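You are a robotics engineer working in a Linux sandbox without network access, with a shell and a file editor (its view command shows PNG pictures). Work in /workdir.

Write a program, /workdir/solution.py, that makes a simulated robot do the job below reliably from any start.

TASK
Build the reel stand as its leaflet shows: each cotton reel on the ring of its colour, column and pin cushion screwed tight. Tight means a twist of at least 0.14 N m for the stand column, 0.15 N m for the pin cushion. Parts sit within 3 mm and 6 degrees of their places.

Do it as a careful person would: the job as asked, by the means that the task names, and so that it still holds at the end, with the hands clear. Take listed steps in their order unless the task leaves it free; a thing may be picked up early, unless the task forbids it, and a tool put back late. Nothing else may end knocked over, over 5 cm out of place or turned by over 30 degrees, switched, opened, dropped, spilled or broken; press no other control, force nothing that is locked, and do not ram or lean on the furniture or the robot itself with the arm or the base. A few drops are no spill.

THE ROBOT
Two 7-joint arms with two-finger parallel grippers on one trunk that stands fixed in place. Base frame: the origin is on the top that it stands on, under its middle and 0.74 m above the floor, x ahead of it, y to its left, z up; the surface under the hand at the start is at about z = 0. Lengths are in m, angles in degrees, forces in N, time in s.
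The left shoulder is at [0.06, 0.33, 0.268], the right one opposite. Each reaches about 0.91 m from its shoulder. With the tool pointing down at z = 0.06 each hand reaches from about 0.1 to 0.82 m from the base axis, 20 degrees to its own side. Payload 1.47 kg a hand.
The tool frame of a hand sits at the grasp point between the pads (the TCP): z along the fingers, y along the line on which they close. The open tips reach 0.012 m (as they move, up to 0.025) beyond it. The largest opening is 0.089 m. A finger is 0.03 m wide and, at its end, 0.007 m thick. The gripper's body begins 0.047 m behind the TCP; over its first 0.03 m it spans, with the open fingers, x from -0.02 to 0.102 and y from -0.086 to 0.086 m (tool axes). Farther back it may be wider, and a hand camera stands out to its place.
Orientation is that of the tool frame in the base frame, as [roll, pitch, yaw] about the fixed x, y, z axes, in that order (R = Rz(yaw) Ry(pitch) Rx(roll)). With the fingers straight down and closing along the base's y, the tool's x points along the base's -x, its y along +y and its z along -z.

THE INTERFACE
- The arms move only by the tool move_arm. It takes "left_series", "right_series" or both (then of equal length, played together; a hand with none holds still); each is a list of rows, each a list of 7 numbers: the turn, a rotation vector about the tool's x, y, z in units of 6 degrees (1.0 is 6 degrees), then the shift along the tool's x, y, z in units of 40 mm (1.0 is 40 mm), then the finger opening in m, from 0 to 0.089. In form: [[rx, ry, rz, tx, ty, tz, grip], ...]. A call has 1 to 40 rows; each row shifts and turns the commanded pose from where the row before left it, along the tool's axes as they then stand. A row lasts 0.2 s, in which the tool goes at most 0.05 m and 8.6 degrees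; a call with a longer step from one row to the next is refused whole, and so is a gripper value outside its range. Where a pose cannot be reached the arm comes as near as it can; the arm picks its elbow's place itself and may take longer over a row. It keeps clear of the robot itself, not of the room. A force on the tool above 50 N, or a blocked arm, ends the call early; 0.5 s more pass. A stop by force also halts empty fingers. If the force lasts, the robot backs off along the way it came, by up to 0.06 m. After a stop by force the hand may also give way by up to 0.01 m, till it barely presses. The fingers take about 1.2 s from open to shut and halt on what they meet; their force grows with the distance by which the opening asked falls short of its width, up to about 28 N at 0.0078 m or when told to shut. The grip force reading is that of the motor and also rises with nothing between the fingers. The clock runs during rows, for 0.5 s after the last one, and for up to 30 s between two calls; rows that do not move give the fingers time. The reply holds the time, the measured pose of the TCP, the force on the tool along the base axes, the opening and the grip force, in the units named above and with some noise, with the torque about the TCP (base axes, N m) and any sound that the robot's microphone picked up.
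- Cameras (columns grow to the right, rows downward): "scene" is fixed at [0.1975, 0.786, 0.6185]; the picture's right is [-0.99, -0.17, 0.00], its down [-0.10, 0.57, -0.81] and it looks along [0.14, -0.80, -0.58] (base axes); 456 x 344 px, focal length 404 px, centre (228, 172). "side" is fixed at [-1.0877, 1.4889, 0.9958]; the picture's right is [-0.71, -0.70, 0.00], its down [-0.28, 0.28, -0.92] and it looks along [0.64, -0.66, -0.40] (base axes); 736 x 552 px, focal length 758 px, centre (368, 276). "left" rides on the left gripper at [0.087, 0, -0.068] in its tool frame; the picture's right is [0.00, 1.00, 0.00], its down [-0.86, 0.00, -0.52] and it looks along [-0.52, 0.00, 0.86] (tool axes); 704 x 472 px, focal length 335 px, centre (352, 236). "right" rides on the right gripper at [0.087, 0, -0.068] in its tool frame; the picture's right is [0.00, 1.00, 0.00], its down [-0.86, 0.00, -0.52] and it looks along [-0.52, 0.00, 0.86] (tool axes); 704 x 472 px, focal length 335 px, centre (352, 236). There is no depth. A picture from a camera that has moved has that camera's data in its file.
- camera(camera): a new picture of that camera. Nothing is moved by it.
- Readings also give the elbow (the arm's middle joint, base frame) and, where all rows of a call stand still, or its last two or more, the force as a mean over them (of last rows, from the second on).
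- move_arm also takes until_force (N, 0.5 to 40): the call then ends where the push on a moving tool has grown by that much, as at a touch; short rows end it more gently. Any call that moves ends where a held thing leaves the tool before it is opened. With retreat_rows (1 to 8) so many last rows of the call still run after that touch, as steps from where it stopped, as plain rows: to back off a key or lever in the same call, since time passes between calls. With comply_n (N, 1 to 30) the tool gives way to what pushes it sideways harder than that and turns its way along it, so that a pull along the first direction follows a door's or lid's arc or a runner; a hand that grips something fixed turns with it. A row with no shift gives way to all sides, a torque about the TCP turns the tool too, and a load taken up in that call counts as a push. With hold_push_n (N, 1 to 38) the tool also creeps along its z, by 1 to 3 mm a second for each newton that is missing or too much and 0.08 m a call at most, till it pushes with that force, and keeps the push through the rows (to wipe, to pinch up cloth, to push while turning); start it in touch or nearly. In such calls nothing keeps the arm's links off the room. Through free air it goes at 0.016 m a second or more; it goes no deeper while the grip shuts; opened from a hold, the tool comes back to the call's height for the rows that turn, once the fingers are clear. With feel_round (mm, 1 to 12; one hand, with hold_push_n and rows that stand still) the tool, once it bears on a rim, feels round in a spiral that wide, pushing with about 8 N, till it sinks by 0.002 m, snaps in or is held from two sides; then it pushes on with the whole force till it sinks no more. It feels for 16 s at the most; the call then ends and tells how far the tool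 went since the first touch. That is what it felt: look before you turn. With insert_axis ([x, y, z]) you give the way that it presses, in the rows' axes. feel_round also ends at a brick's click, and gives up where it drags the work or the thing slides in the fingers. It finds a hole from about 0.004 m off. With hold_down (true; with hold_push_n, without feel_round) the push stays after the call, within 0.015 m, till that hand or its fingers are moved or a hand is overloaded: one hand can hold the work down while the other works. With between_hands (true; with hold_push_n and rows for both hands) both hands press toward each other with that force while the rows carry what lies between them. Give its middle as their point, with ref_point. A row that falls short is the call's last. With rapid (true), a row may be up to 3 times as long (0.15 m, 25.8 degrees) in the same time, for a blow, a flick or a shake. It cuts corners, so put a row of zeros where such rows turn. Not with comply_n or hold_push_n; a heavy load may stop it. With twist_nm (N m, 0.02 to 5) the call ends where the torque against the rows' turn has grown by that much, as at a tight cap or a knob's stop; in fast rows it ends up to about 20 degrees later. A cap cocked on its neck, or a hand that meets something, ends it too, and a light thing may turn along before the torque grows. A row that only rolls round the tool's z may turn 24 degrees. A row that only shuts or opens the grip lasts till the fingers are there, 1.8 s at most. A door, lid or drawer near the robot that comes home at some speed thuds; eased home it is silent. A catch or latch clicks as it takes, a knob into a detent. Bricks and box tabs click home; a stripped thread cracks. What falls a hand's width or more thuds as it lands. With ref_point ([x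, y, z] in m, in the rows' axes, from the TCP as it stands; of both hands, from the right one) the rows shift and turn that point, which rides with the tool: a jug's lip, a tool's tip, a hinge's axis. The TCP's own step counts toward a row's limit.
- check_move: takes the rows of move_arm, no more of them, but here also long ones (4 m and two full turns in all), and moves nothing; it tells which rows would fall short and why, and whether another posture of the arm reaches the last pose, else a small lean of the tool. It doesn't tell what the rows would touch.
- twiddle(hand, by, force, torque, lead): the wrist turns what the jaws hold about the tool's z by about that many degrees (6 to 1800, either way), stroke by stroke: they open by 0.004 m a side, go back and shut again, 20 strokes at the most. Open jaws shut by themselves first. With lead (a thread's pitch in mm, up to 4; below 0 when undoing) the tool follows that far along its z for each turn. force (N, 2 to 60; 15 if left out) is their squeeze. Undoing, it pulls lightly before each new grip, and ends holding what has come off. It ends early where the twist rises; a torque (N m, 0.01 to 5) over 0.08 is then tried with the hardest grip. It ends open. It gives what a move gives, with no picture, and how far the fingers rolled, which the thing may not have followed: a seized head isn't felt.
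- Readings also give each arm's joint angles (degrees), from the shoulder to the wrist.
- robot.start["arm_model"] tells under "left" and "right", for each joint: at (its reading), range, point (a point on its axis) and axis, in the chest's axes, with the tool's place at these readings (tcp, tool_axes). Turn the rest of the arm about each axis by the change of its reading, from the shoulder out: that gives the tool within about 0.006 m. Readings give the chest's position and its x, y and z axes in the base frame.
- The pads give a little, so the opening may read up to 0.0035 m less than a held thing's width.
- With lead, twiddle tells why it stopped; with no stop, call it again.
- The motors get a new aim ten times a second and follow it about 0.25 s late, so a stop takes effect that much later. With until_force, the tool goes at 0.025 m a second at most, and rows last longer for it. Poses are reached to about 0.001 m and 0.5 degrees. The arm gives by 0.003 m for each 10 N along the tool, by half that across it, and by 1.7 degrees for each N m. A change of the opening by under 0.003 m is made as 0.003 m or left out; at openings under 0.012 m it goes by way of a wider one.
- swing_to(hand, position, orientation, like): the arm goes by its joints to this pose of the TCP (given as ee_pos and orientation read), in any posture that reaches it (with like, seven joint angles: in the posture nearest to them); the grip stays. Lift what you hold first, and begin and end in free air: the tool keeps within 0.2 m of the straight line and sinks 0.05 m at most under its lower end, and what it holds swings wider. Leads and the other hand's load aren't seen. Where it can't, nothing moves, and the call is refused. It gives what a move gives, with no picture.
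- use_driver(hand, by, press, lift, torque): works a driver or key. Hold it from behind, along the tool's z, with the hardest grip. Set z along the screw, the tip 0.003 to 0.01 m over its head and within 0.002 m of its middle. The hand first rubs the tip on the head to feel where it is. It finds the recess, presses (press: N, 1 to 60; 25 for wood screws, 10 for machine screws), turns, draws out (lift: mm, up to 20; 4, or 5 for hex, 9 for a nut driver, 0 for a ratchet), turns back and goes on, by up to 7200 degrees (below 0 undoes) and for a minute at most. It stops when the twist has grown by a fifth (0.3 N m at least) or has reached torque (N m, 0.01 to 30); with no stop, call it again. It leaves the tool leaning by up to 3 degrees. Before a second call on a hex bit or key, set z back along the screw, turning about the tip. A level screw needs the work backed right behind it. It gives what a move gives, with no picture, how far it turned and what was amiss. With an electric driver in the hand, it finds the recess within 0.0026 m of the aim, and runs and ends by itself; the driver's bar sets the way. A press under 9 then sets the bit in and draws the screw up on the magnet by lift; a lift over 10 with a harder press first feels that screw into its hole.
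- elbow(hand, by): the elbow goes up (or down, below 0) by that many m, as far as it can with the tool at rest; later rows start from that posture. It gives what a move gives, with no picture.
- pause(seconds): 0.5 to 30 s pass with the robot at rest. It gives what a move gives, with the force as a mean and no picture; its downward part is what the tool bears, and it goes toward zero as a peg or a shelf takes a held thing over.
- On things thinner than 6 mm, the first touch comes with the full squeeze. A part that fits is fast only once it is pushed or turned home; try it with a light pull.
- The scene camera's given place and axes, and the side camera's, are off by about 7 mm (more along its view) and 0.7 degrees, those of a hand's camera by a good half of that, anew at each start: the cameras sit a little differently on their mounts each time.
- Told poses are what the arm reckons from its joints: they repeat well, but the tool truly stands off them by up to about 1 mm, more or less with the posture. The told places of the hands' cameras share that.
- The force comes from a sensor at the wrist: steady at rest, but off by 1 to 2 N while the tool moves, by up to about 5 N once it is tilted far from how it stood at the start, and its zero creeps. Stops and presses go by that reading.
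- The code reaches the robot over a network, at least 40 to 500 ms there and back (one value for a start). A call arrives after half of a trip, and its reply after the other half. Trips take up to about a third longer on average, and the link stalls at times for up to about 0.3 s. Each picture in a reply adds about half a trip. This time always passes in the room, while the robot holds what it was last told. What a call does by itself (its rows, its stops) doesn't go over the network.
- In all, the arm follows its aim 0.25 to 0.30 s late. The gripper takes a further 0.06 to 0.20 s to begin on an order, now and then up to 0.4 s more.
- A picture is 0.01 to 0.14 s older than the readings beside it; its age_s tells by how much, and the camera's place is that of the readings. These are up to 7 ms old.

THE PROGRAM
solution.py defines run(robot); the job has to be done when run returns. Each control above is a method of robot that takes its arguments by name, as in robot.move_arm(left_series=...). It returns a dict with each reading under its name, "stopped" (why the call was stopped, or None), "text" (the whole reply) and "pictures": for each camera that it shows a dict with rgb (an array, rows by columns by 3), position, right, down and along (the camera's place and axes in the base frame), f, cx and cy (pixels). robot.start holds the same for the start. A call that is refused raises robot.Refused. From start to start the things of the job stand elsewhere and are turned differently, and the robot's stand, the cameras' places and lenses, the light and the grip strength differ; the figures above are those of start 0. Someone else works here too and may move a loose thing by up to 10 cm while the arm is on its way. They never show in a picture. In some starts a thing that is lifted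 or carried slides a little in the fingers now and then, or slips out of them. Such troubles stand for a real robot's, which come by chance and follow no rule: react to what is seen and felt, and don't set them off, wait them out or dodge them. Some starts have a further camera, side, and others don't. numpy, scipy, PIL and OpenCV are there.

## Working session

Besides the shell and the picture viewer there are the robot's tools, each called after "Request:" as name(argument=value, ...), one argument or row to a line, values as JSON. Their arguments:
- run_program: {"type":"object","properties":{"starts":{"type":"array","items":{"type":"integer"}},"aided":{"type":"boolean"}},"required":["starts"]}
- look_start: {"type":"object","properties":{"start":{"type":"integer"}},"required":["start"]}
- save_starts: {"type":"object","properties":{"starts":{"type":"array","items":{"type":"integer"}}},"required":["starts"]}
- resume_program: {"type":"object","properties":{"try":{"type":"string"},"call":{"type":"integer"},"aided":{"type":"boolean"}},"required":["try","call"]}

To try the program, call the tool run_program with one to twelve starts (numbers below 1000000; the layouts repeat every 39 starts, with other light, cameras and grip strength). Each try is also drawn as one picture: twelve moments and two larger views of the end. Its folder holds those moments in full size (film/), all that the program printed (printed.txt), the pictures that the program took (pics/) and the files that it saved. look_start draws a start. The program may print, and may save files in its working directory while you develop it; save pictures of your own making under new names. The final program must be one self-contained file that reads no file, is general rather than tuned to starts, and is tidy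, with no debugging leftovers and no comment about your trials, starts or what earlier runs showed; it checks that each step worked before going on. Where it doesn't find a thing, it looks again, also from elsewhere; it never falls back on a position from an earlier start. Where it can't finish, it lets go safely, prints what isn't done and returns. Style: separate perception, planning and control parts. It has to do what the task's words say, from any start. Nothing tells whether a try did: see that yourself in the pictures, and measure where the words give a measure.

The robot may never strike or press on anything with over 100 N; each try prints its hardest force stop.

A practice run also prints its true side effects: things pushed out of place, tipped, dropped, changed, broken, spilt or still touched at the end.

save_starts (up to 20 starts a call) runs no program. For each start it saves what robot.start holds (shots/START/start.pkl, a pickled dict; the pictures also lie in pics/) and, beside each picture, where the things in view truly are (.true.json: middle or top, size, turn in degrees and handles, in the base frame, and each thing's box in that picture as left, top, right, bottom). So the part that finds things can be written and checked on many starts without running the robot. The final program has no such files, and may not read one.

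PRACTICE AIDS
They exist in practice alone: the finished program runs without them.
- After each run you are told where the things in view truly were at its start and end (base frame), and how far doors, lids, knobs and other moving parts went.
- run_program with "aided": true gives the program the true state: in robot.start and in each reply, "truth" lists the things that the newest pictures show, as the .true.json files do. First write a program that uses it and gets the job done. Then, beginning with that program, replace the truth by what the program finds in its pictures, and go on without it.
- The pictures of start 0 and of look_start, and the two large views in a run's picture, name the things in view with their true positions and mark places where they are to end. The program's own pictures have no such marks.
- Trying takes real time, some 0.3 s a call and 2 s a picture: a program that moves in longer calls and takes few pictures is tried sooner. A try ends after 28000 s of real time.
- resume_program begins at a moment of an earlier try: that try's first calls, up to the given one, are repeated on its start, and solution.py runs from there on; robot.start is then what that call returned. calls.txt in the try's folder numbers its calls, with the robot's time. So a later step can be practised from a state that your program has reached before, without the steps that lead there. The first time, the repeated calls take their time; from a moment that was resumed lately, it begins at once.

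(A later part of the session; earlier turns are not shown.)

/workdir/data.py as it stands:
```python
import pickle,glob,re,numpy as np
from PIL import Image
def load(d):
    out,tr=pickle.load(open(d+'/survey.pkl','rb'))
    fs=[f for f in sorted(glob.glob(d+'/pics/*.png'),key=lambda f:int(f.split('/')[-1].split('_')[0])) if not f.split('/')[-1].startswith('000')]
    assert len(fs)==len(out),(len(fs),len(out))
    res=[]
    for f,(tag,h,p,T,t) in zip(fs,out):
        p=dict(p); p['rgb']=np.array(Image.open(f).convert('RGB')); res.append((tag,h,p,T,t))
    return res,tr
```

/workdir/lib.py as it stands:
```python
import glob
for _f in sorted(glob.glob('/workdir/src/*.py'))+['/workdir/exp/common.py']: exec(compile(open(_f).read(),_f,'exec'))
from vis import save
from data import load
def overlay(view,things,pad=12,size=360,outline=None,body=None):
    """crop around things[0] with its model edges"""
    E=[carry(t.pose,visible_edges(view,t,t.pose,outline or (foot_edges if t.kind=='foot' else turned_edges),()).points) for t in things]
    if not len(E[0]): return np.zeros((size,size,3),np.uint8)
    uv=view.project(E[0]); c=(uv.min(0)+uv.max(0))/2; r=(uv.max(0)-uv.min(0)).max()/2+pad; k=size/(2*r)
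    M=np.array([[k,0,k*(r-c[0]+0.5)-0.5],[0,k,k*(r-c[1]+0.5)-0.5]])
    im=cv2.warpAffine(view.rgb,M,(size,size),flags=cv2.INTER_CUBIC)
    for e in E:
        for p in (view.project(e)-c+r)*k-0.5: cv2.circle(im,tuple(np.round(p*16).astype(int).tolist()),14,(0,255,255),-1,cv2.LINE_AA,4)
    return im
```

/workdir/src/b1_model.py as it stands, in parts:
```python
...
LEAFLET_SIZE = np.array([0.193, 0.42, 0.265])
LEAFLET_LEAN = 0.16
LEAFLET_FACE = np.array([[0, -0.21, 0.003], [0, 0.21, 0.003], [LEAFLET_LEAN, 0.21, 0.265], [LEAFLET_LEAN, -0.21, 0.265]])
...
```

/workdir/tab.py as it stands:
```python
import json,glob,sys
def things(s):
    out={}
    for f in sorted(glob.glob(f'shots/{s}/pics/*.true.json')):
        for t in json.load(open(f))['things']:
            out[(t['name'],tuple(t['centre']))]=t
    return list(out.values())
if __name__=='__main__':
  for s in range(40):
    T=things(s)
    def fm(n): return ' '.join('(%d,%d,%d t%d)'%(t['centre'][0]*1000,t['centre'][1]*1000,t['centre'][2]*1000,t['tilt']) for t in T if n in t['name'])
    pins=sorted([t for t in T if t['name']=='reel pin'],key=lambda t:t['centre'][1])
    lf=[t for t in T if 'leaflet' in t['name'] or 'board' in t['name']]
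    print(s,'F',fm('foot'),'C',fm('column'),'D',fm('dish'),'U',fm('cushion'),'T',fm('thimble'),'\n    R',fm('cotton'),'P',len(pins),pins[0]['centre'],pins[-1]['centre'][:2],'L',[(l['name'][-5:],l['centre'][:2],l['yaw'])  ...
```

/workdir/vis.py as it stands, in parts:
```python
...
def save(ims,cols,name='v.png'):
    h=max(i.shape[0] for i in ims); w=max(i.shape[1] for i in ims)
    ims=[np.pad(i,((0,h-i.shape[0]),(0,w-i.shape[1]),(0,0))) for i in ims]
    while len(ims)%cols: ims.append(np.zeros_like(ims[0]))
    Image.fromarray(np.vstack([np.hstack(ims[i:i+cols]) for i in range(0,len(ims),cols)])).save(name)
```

```bash
cd /workdir && python3 tab.py | cut -c1-330; ls runs runs/007_start39 runs/007_start39/pics start0/pics; cat start0/pics/000_scene.json | head -50
```

```text
0 F (192,36,29 t6) C (337,333,25 t91) D (204,234,18 t12) U (388,-260,38 t0) T (285,-186,20 t0) 
    R (368,-93,31 t0) (199,-108,31 t0) (309,-234,31 t0) (439,19,31 t0) (385,-350,22 t0) P 5 [0.42, 0.161, 0.049] [0.428, 0.321] L [('aflet', [0.61, -0.02], -90.0)]
1 F (340,-120,30 t0) C (283,203,23 t83) D (189,-181,17 t10) U (460,-162,38 t0) T (368,-377,20 t0) 
    R (234,-467,14 t90) (180,-25,22 t0) (326,-233,31 t0) (272,-303,31 t0) (307,-489,14 t90) P 5 [0.415, 0.005, 0.049] [0.415, 0.165] L []
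2 F (290,30,30 t0) C (120,-38,20 t98) D (239,308,19 t0) U (216,-262,38 t0) T (132,100,11 t0) 
    R (262,-123,31 t0) (419,145,31 t0) (349,-271,31 t0) (432,-328,22 t0) (295,-222,31 t0) P 5 [0.365, 0.155, 0.049] [0.365, 0.315] L [('aflet', [0.556, -0.022], -91.0)]
3 F (339,-75,30 t0) C (464,46,25 t91) D (194,229,18 t13) U (97,-144,28 t165) T (467,-160,20 t0) 
    R (358,-209,31 t0) (268,93,31 t0) (374,-377,31 t0) (254,-338,31 t0) (268,-426,14 t90) P 5 [0.413, 0.051, 0.049] [0.412, 0.211] L []
4 F (334,-51,30 t0) C (171,-5,20 t98) D (182,99,18 t13) U (422,-436,29 t0) T (236,-391,10 t90) 
    R (324,-326,31 t0) (430,-315,31 t0) (452,-25,31 t0) (220,-186,31 t0) (487,-463,22 t0) P 5 [0.401, 0.078, 0.049] [0.391, 0.238] L [('aflet', [0.612, -0.115], -89.0)]
5 F (291,46,30 t0) C (136,35,22 t84) D (162,199,19 t0) U (395,-105,38 t0) T (161,-157,20 t0) 
    R (124,-66,14 t90) (430,143,31 t0) (238,-314,22 t0) (113,-212,14 t90) (317,-139,31 t0) P 5 [0.366, 0.171, 0.049] [0.366, 0.331] L [('aflet', [0.571, 0.033], -90.0)]
6 F (335,-18,30 t0) C (460,344,16 t91) D (189,285,19 t0) U (186,-328,29 t0) T (172,-148,11 t130) 
    R (169,-78,14 t90) (328,-180,31 t0) (266,-378,22 t0) (265,-138,31 t0) (497,58,23 t63) P 5 [0.407, 0.109, 0.049] [0.402, 0.269] L []
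7 F (296,35,30 t0) C (277,260,25 t91) D (162,160,19 t0) U (301,174,38 t0) T (306,-123,20 t0) 
    R (258,-324,22 t0) (438,-300,22 t0) (167,-204,31 t0) (422,-110,31 t0) (426,4,31 t0) P 5 [0.369, 0.161, 0.049] [0.366, 0.321] L [('aflet', [0.566, 0.026], -91.0)]
8 F (305,-51,30 t0) C (274,325,20 t98) D (193,89,17 t11) U (343,-253,38 t0) T (228,-363,11 t0) 
    R (157,-327,14 t90) (277,-379,22 t0) (437,-224,31 t0) (226,-217,31 t0) (207,-166,31 t0) P 5 [0.418, 0.11, 0.049] [0.42, 0.27] L []
9 F (353,-9,30 t0) C (386,338,16 t91) D (217,154,19 t0) U (327,-146,38 t0) T (183,-6,11 t0) 
    R (409,-274,31 t0) (321,-368,22 t0) (185,-175,14 t90) (480,-51,31 t0) (235,-94,31 t0) P 5 [0.427, 0.116, 0.049] [0.426, 0.276] L []
10 F (204,-90,30 t0) C (218,281,19 t97) D (200,112,19 t0) U (213,-380,38 t0) T (460,-332,11 t0) 
    R (361,-320,31 t0) (287,-256,31 t0) (180,-284,31 t0) (191,-234,31 t0) (394,-52,31 t0) P 5 [0.359, 0.048, 0.049] [0.362, 0.208] L []
11 F (340,-20,30 t0) C (347,242,25 t91) D (181,191,16 t9) U (185,-192,29 t0) T (361,-297,20 t0) 
    R (448,-30,31 t0) (217,-26,31 t0) (255,-158,31 t0) (400,-240,31 t0) (562,-291,22 t0) P 5 [0.415, 0.105, 0.049] [0.415, 0.265] L [('aflet', [0.618, -0.008], -89.0)]
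12 F (296,-47,30 t0) C (525,219,16 t91) D (186,277,17 t11) U (195,-456,28 t165) T (277,-209,20 t0) 
    R (473,-151,14 t90) (190,-209,31 t0) (385,-151,31 t0) (333,-238,31 t0) (181,-153,31 t0) P 5 [0.364, 0.081, 0.049] [0.356, 0.241] L [('aflet', [0.6, -0.079], -88.0)]
13 F (337,5,30 t0) C (144,164,16 t91) D (303,293,19 t0) U (203,-171,38 t0) T (432,-226,20 t0) 
    R (253,-355,22 t0) (345,-106,31 t0) (455,-310,31 t0) (404,-181,31 t0) (228,-69,31 t0) P 5 [0.411, 0.13, 0.049] [0.41, 0.29] L []
14 F (325,-7,30 t0) C (439,343,16 t91) D (300,140,19 t0) U (309,-259,38 t0) T (285,-118,20 t0) 
    R (189,-100,31 t0) (188,-366,22 t0) (191,-271,31 t0) (493,-267,14 t90) (392,-258,31 t0) P 5 [0.403, 0.117, 0.049] [0.407, 0.277] L [('aflet', [0.607, -0.012], -92.0)]
15 F (342,-68,30 t0) C (116,47,16 t91) D (184,-157,16 t9) U (167,-376,23 t67) T (364,-421,11 t0) 
    R (421,-386,31 t0) (458,-118,31 t0) (481,-211,31 t0) (508,-352,14 t90) (352,-369,31 t0) P 5 [0.416, 0.057, 0.049] [0.414, 0.217] L [('aflet', [0.617, -0.094], -89.0)]
16 F (325,-122,30 t0) C (133,113,20 t98) D (193,210,19 t0) U (161,-9,38 t0) T (291,-371,20 t0) 
    R (125,-125,14 t90) (431,-421,22 t0) (171,-281,31 t0) (321,-270,31 t0) (457,-348,14 t90) P 5 [0.375, 0.055, 0.049] [0.381, 0.215] L []
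17 F (214,-9,30 t0) C (269,304,22 t84) D (298,190,19 t0) U (466,-30,38 t0) T (347,-138,20 t0) 
    R (246,-390,14 t90) (359,-342,31 t0) (164,-285,14 t90) (352,-196,31 t0) (207,-138,31 t0) P 5 [0.412, 0.09, 0.049] [0.408, 0.25] L [('aflet', [0.616, -0.014], -88.0)]
18 F (324,42,30 t0) C (325,172,25 t91) D (180,-10,17 t12) U (440,-136,38 t0) T (165,-151,11 t131) 
    R (242,210,31 t0) (162,-246,14 t90) (323,-227,31 t0) (425,-304,14 t90) (465,-217,31 t0) P 5 [0.39, 0.172, 0.049] [0.38, 0.332] L []
19 F (200,-179,30 t0) C (530,73,16 t91) D (210,173,17 t10) U (393,-464,38 t0) T (268,-458,20 t0) 
    R (379,-181,31 t0) (163,-318,14 t90) (338,-256,31 t0) (317,-438,31 t0) (156,-422,14 t90) P 5 [0.384, -0.021, 0.049] [0.371, 0.139] L [('aflet', [0.599, -0.182], -91.0)]
20 F (273,-21,30 t0) C (205,307,24 t92) D (270,193,19 t0) U (251,-273,38 t0) T (158,53,20 t0) 
    R (150,6,31 t0) (417,-144,31 t0) (358,-251,31 t0) (450,-278,14 t90) (110,-164,14 t90) P 5 [0.365, 0.118, 0.049] [0.37, 0.278] L []
21 F (324,-93,30 t0) C (319,192,25 t91) D (205,50,19 t0) U (183,-221,38 t0) T (234,-301,20 t0) 
    R (344,-226,31 t0) (326,-469,22 t0) (198,-111,31 t0) (278,-352,31 t0) (401,-460,22 t0) P 5 [0.405, 0.028, 0.049] [0.413, 0.188] L [('board', [0.324, -0.093], -93.0)]
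22 F (331,-35,30 t0) C (437,379,16 t91) D (330,145,19 t0) U (306,-375,29 t0) T (377,-250,20 t0) 
    R (220,64,31 t0) (194,-58,31 t0) (376,-150,31 t0) (155,-278,14 t90) (381,-393,14 t90) P 5 [0.408, 0.089, 0.049] [0.41, 0.249] L []
23 F (247,-89,30 t0) C (484,9,20 t98) D (223,92,19 t0) U (251,-466,29 t0) T (324,-386,20 t0) 
    R (394,-42,31 t0) (369,-156,31 t0) (488,-146,14 t90) (200,-388,31 t0) (268,-276,31 t0) P 5 [0.394, 0.039, 0.049] [0.395, 0.199] L []
24 F (300,2,30 t0) C (175,26,24 t91) D (212,168,19 t0) U (115,-237,28 t165) T (425,-373,11 t0) 
    R (189,-21,31 t0) (479,-378,22 t0) (466,-274,31 t0) (338,-374,22 t0) (190,-71,31 t0) P 5 [0.361, 0.134, 0.049] [0.344, 0.293] L [('aflet', [0.6, 0.031], -93.0)]
25 F (380,-28,30 t0) C (215,245,25 t91) D (212,149,19 t0) U (200,-308,38 t0) T (248,-141,20 t0) 
    R (412,-291,31 t0) (215,-46,31 t0) (203,-230,31 t0) (312,-218,31 t0) (456,-379,22 t0) P 5 [0.405, 0.119, 0.049] [0.402, 0.279] L []
26 F (220,-58,30 t0) C (98,135,16 t91) D (307,94,19 t0) U (202,-309,38 t0) T (325,-148,20 t0) 
    R (334,-410,22 t0) (339,-349,31 t0) (429,-332,31 t0) (339,-58,31 t0) (445,-272,31 t0) P 5 [0.411, 0.082, 0.049] [0.425, 0.242] L []
27 F (336,-166,30 t0) C (257,143,24 t92) D (204,38,18 t12) U (405,-464,38 t0) T (460,-257,20 t0) 
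    R (413,-414,31 t0) (214,-476,31 t0) (450,-165,31 t0) (222,-220,31 t0) (287,-418,31 t0) P 5 [0.419, -0.046, 0.049] [0.43, 0.113] L [('board', [0.336, -0.166], -94.0)]
28 F (187,-133,29 t6) C (215,147,25 t91) D (258,236,15 t7) U (444,-476,29 t0) T (396,-340,20 t0) 
    R (213,-384,31 t0) (276,-479,22 t0) (316,-348,31 t0) (481,-324,31 t0) (445,-149,31 t0) P 5 [0.403, 0.016, 0.049] [0.396, 0.176] L []
29 F (192,-61,29 t6) C (354,51,25 t91) D (204,226,17 t11) U (395,-355,38 t0) T (431,-294,20 t0) 
    R (382,-99,31 t0) (431,-3,31 t0) (156,-295,14 t90) (464,-111,31 t0) (265,-383,31 t0) P 5 [0.419, 0.051, 0.049] [0.427, 0.211] L []
30 F (290,-64,30 t0) C (170,73,24 t92) D (278,81,19 t0) U (318,-371,38 t0) T (155,-246,20 t0) 
    R (180,-322,31 t0) (300,-258,31 t0) (213,-229,31 t0) (297,-178,31 t0) (246,-303,31 t0) P 5 [0.368, 0.06, 0.049] [0.371, 0.22] L [('aflet', [0.557, -0.093], -89.0)]
31 F (198,70,30 t0) C (317,425,22 t84) D (241,402,19 t0) U (244,-154,38 t0) T (300,-190,20 t0) 
    R (296,-276,22 t0) (335,-18,31 t0) (383,61,31 t0) (397,-276,22 t0) (315,-140,31 t0) P 5 [0.394, 0.217, 0.049] [0.395, 0.377] L [('aflet', [0.594, 0.109], -87.0)]
32 F (291,-22,30 t0) C (74,130,16 t91) D (247,208,19 t0) U (163,-249,38 t0) T (295,-302,20 t0) 
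    R (406,-247,31 t0) (419,-7,31 t0) (460,-340,14 t90) (238,-349,14 t90) (159,19,31 t0) P 5 [0.366, 0.141, 0.049] [0.361, 0.301] L []
33 F (230,49,30 t0) C (428,96,25 t91) D (284,230,19 t0) U (274,-148,38 t0) T (432,-218,20 t0) 
    R (312,-318,22 t0) (288,-73,31 t0) (472,-140,31 t0) (171,-200,14 t90) (351,92,31 t0) P 5 [0.413, 0.173, 0.049] [0.414, 0.333] L [('aflet', [0.61, 0.03], -90.0)]
34 F (308,32,30 t0) C (291,389,16 t91) D (240,257,19 t0) U (226,-218,38 t0) T (184,41,20 t0) 
    R (108,152,14 t90) (150,-231,31 t0) (293,-326,22 t0) (462,-226,14 t90) (348,-302,14 t90) P 5 [0.356, 0.173, 0.049] [0.354, 0.333] L []
35 F (261,-5,30 t0) C (239,326,22 t84) D (226,208,19 t0) U (407,-296,38 t0) T (499,-362,11 t0) 
    R (387,-21,31 t0) (396,-361,22 t0) (235,-251,31 t0) (152,-142,14 t90) (468,-82,31 t0) P 5 [0.404, 0.115, 0.049] [0.403, 0.275] L [('aflet', [0.612, 0.002], -91.0)]
36 F (342,15,30 t0) C (353,229,25 t91) D (200,256,17 t11) U (207,-46,38 t0) T (492,-110,10 t90) 
    R (385,-379,22 t0) (452,-41,31 t0) (304,-374,22 t0) (470,-175,31 t0) (459,77,31 t0) P 5 [0.422, 0.137, 0.049] [0.427, 0.297] L []
37 F (251,-13,30 t0) C (277,306,23 t88) D (238,149,19 t0) U (42,-211,23 t73) T (132,-163,9 t90) 
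    R (493,-374,22 t0) (421,-213,31 t0) (317,-152,31 t0) (216,-374,22 t0) (321,-365,22 t0) P 5 [0.393, 0.127, 0.049] [0.387, 0.287] L []
38 F (351,-2,30 t0) C (484,336,20 t98) D (200,233,17 t10) U (115,-159,28 t165) T (319,-360,11 t0) 
    R (311,-294,31 t0) (214,-61,31 t0) (174,-221,14 t90) (429,-132,31 t0) (468,-10,31 t0) P 5 [0.426, 0.123, 0.049] [0.427, 0.283] L [('aflet', [0.621, -0.074], -90.0)]
39 F (192,36,29 t6) C (337,333,25 t91) D (204,234,18 t12) U (388,-260,38 t0) T (285,-186,20 t0) 
    R (368,-93,31 t0) (199,-108,31 t0) (309,-234,31 t0) (439,19,31 t0) (385,-350,22 t0) P 5 [0.42, 0.161, 0.049] [0.428, 0.321] L []
runs:
003_start0
004_start0
005_start2
006_start7
007_start39
007_start42
007_start45
007_start54
007_start57
007_start76

runs/007_start39:
calls.txt
film
film.png
pics
printed.txt
solution.py
survey.pkl

runs/007_start39/pics:
000_left.json
000_left.png
000_right.json
000_right.png
000_scene.json
000_scene.png
000_side.json
000_side.png
006_right.json
006_right.png
010_right.json
010_right.png
014_right.json
014_right.png
018_right.json
018_right.png
021_right.json
021_right.png
025_right.json
025_right.png
029_right.json
029_right.png
034_right.json
034_right.png
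039_right.json
039_right.png
042_right.json
042_right.png
048_right.json
048_right.png
053_left.json
053_left.png
056_left.json
056_left.png
060_left.json
060_left.png
064_left.json
064_left.png
067_left.json
067_left.png
071_left.json
071_left.png
075_left.json
075_left.png
080_left.json
080_left.png
085_left.json
085_left.png

start0/pics:
000_left.json
000_left.png
000_right.json
000_right.png
000_scene.json
000_scene.png
000_side.json
000_side.png
{"position": [0.1975, 0.786, 0.6185], "right": [-0.986, -0.1665, 0.0], "down": [-0.0969, 0.5738, -0.8132], "along": [0.1354, -0.8019, -0.5819], "f": 403.5, "cx": 228.0, "cy": 172.0, "age_s": 0.089}
```

View /workdir/start0/pics/000_side.png

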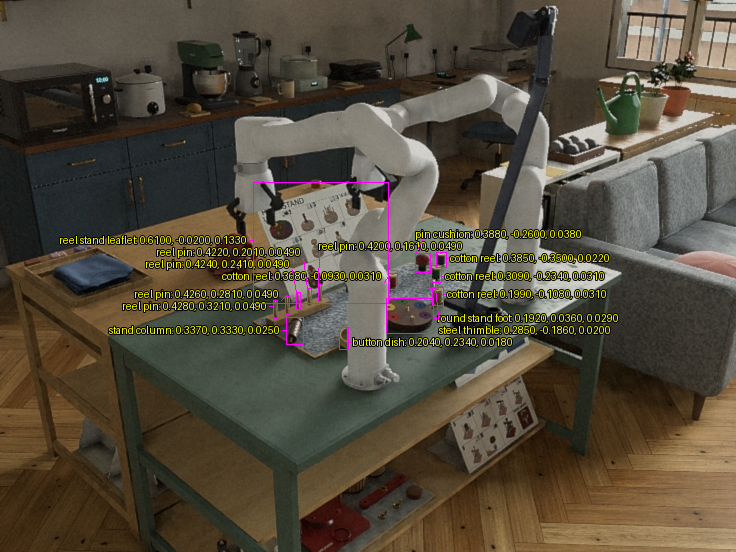

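```bash
cd /workdir && sed -i 's/^LEAFLET_LEAN = 0.16/LEAFLET_LEAN = 0.153/' src/b1_model.py && python3 -c "
from lib import *
D,tr=load('runs/007_start39')
for t in tr: print(t)
save([D[i][2]['rgb'] for i in (0,4,6,11)],2)
"; cat runs/007_start39/printed.txt | tail -30 | cut -c1-400
```

```text
{'name': 'round stand foot', 'centre': [0.192, 0.036, 0.029], 'size': [0.152, 0.152, 0.041], 'yaw': -122.0, 'tilt': 6, 'foot_top_z': [-0.003, 0.061]}
{'name': 'reel pin', 'centre': [0.428, 0.321, 0.049], 'size': [0.008, 0.008, 0.072], 'yaw': -93.0, 'tilt': 0, 'foot_top_z': [0.013, 0.085]}
{'name': 'cotton reel', 'centre': [0.368, -0.093, 0.031], 'size': [0.03, 0.029, 0.044], 'yaw': -12.0, 'tilt': 0, 'foot_top_z': [0.009, 0.053]}
{'name': 'reel pin', 'centre': [0.426, 0.281, 0.049], 'size': [0.008, 0.008, 0.072], 'yaw': -93.0, 'tilt': 0, 'foot_top_z': [0.013, 0.085]}
{'name': 'cotton reel', 'centre': [0.199, -0.108, 0.031], 'size': [0.03, 0.029, 0.044], 'yaw': 37.0, 'tilt': 0, 'foot_top_z': [0.009, 0.053]}
{'name': 'reel pin', 'centre': [0.424, 0.241, 0.049], 'size': [0.008, 0.008, 0.072], 'yaw': -93.0, 'tilt': 0, 'foot_top_z': [0.013, 0.085]}
{'name': 'cotton reel', 'centre': [0.309, -0.234, 0.031], 'size': [0.03, 0.029, 0.044], 'yaw': -6.0, 'tilt': 0, 'foot_top_z': [0.009, 0.053]}
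{'name': 'reel pin', 'centre': [0.422, 0.201, 0.049], 'size': [0.008, 0.008, 0.072], 'yaw': -93.0, 'tilt': 0, 'foot_top_z': [0.013, 0.085]}
{'name': 'cotton reel', 'centre': [0.439, 0.019, 0.031], 'size': [0.03, 0.029, 0.044], 'yaw': -86.0, 'tilt': 0, 'foot_top_z': [0.009, 0.053]}
{'name': 'reel pin', 'centre': [0.42, 0.161, 0.049], 'size': [0.008, 0.008, 0.072], 'yaw': -93.0, 'tilt': 0, 'foot_top_z': [0.013, 0.085]}
{'name': 'cotton reel', 'centre': [0.385, -0.35, 0.022], 'size': [0.03, 0.029, 0.044], 'yaw': -121.0, 'tilt': 0, 'foot_top_z': [0.0, 0.044]}
{'name': 'steel thimble', 'centre': [0.285, -0.186, 0.02], 'size': [0.019, 0.019, 0.022], 'yaw': 13.0, 'tilt': 0, 'foot_top_z': [0.009, 0.031]}
{'name': 'button dish', 'centre': [0.204, 0.234, 0.018], 'size': [0.081, 0.081, 0.019], 'yaw': 98.0, 'tilt': 12, 'foot_top_z': [-0.002, 0.037]}
{'name': 'stand column', 'centre': [0.337, 0.333, 0.025], 'size': [0.034, 0.032, 0.109], 'yaw': -139.0, 'tilt': 91, 'foot_top_z': [0.008, 0.042]}
{'name': 'pin cushion', 'centre': [0.388, -0.26, 0.038], 'size': [0.051, 0.051, 0.057], 'yaw': 167.0, 'tilt': 0, 'foot_top_z': [0.009, 0.066]}
{'name': 'pin block', 'centre': [0.424, 0.241, 0.021], 'size': [0.2, 0.04, 0.024], 'yaw': -93.0, 'tilt': 0, 'foot_top_z': [0.009, 0.033]}
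posture differs [ 71.  -5.  -0. 141.  -6.  48. 135.] [ 65.  -5.   5. 141.  -6.  48. 134.]
```

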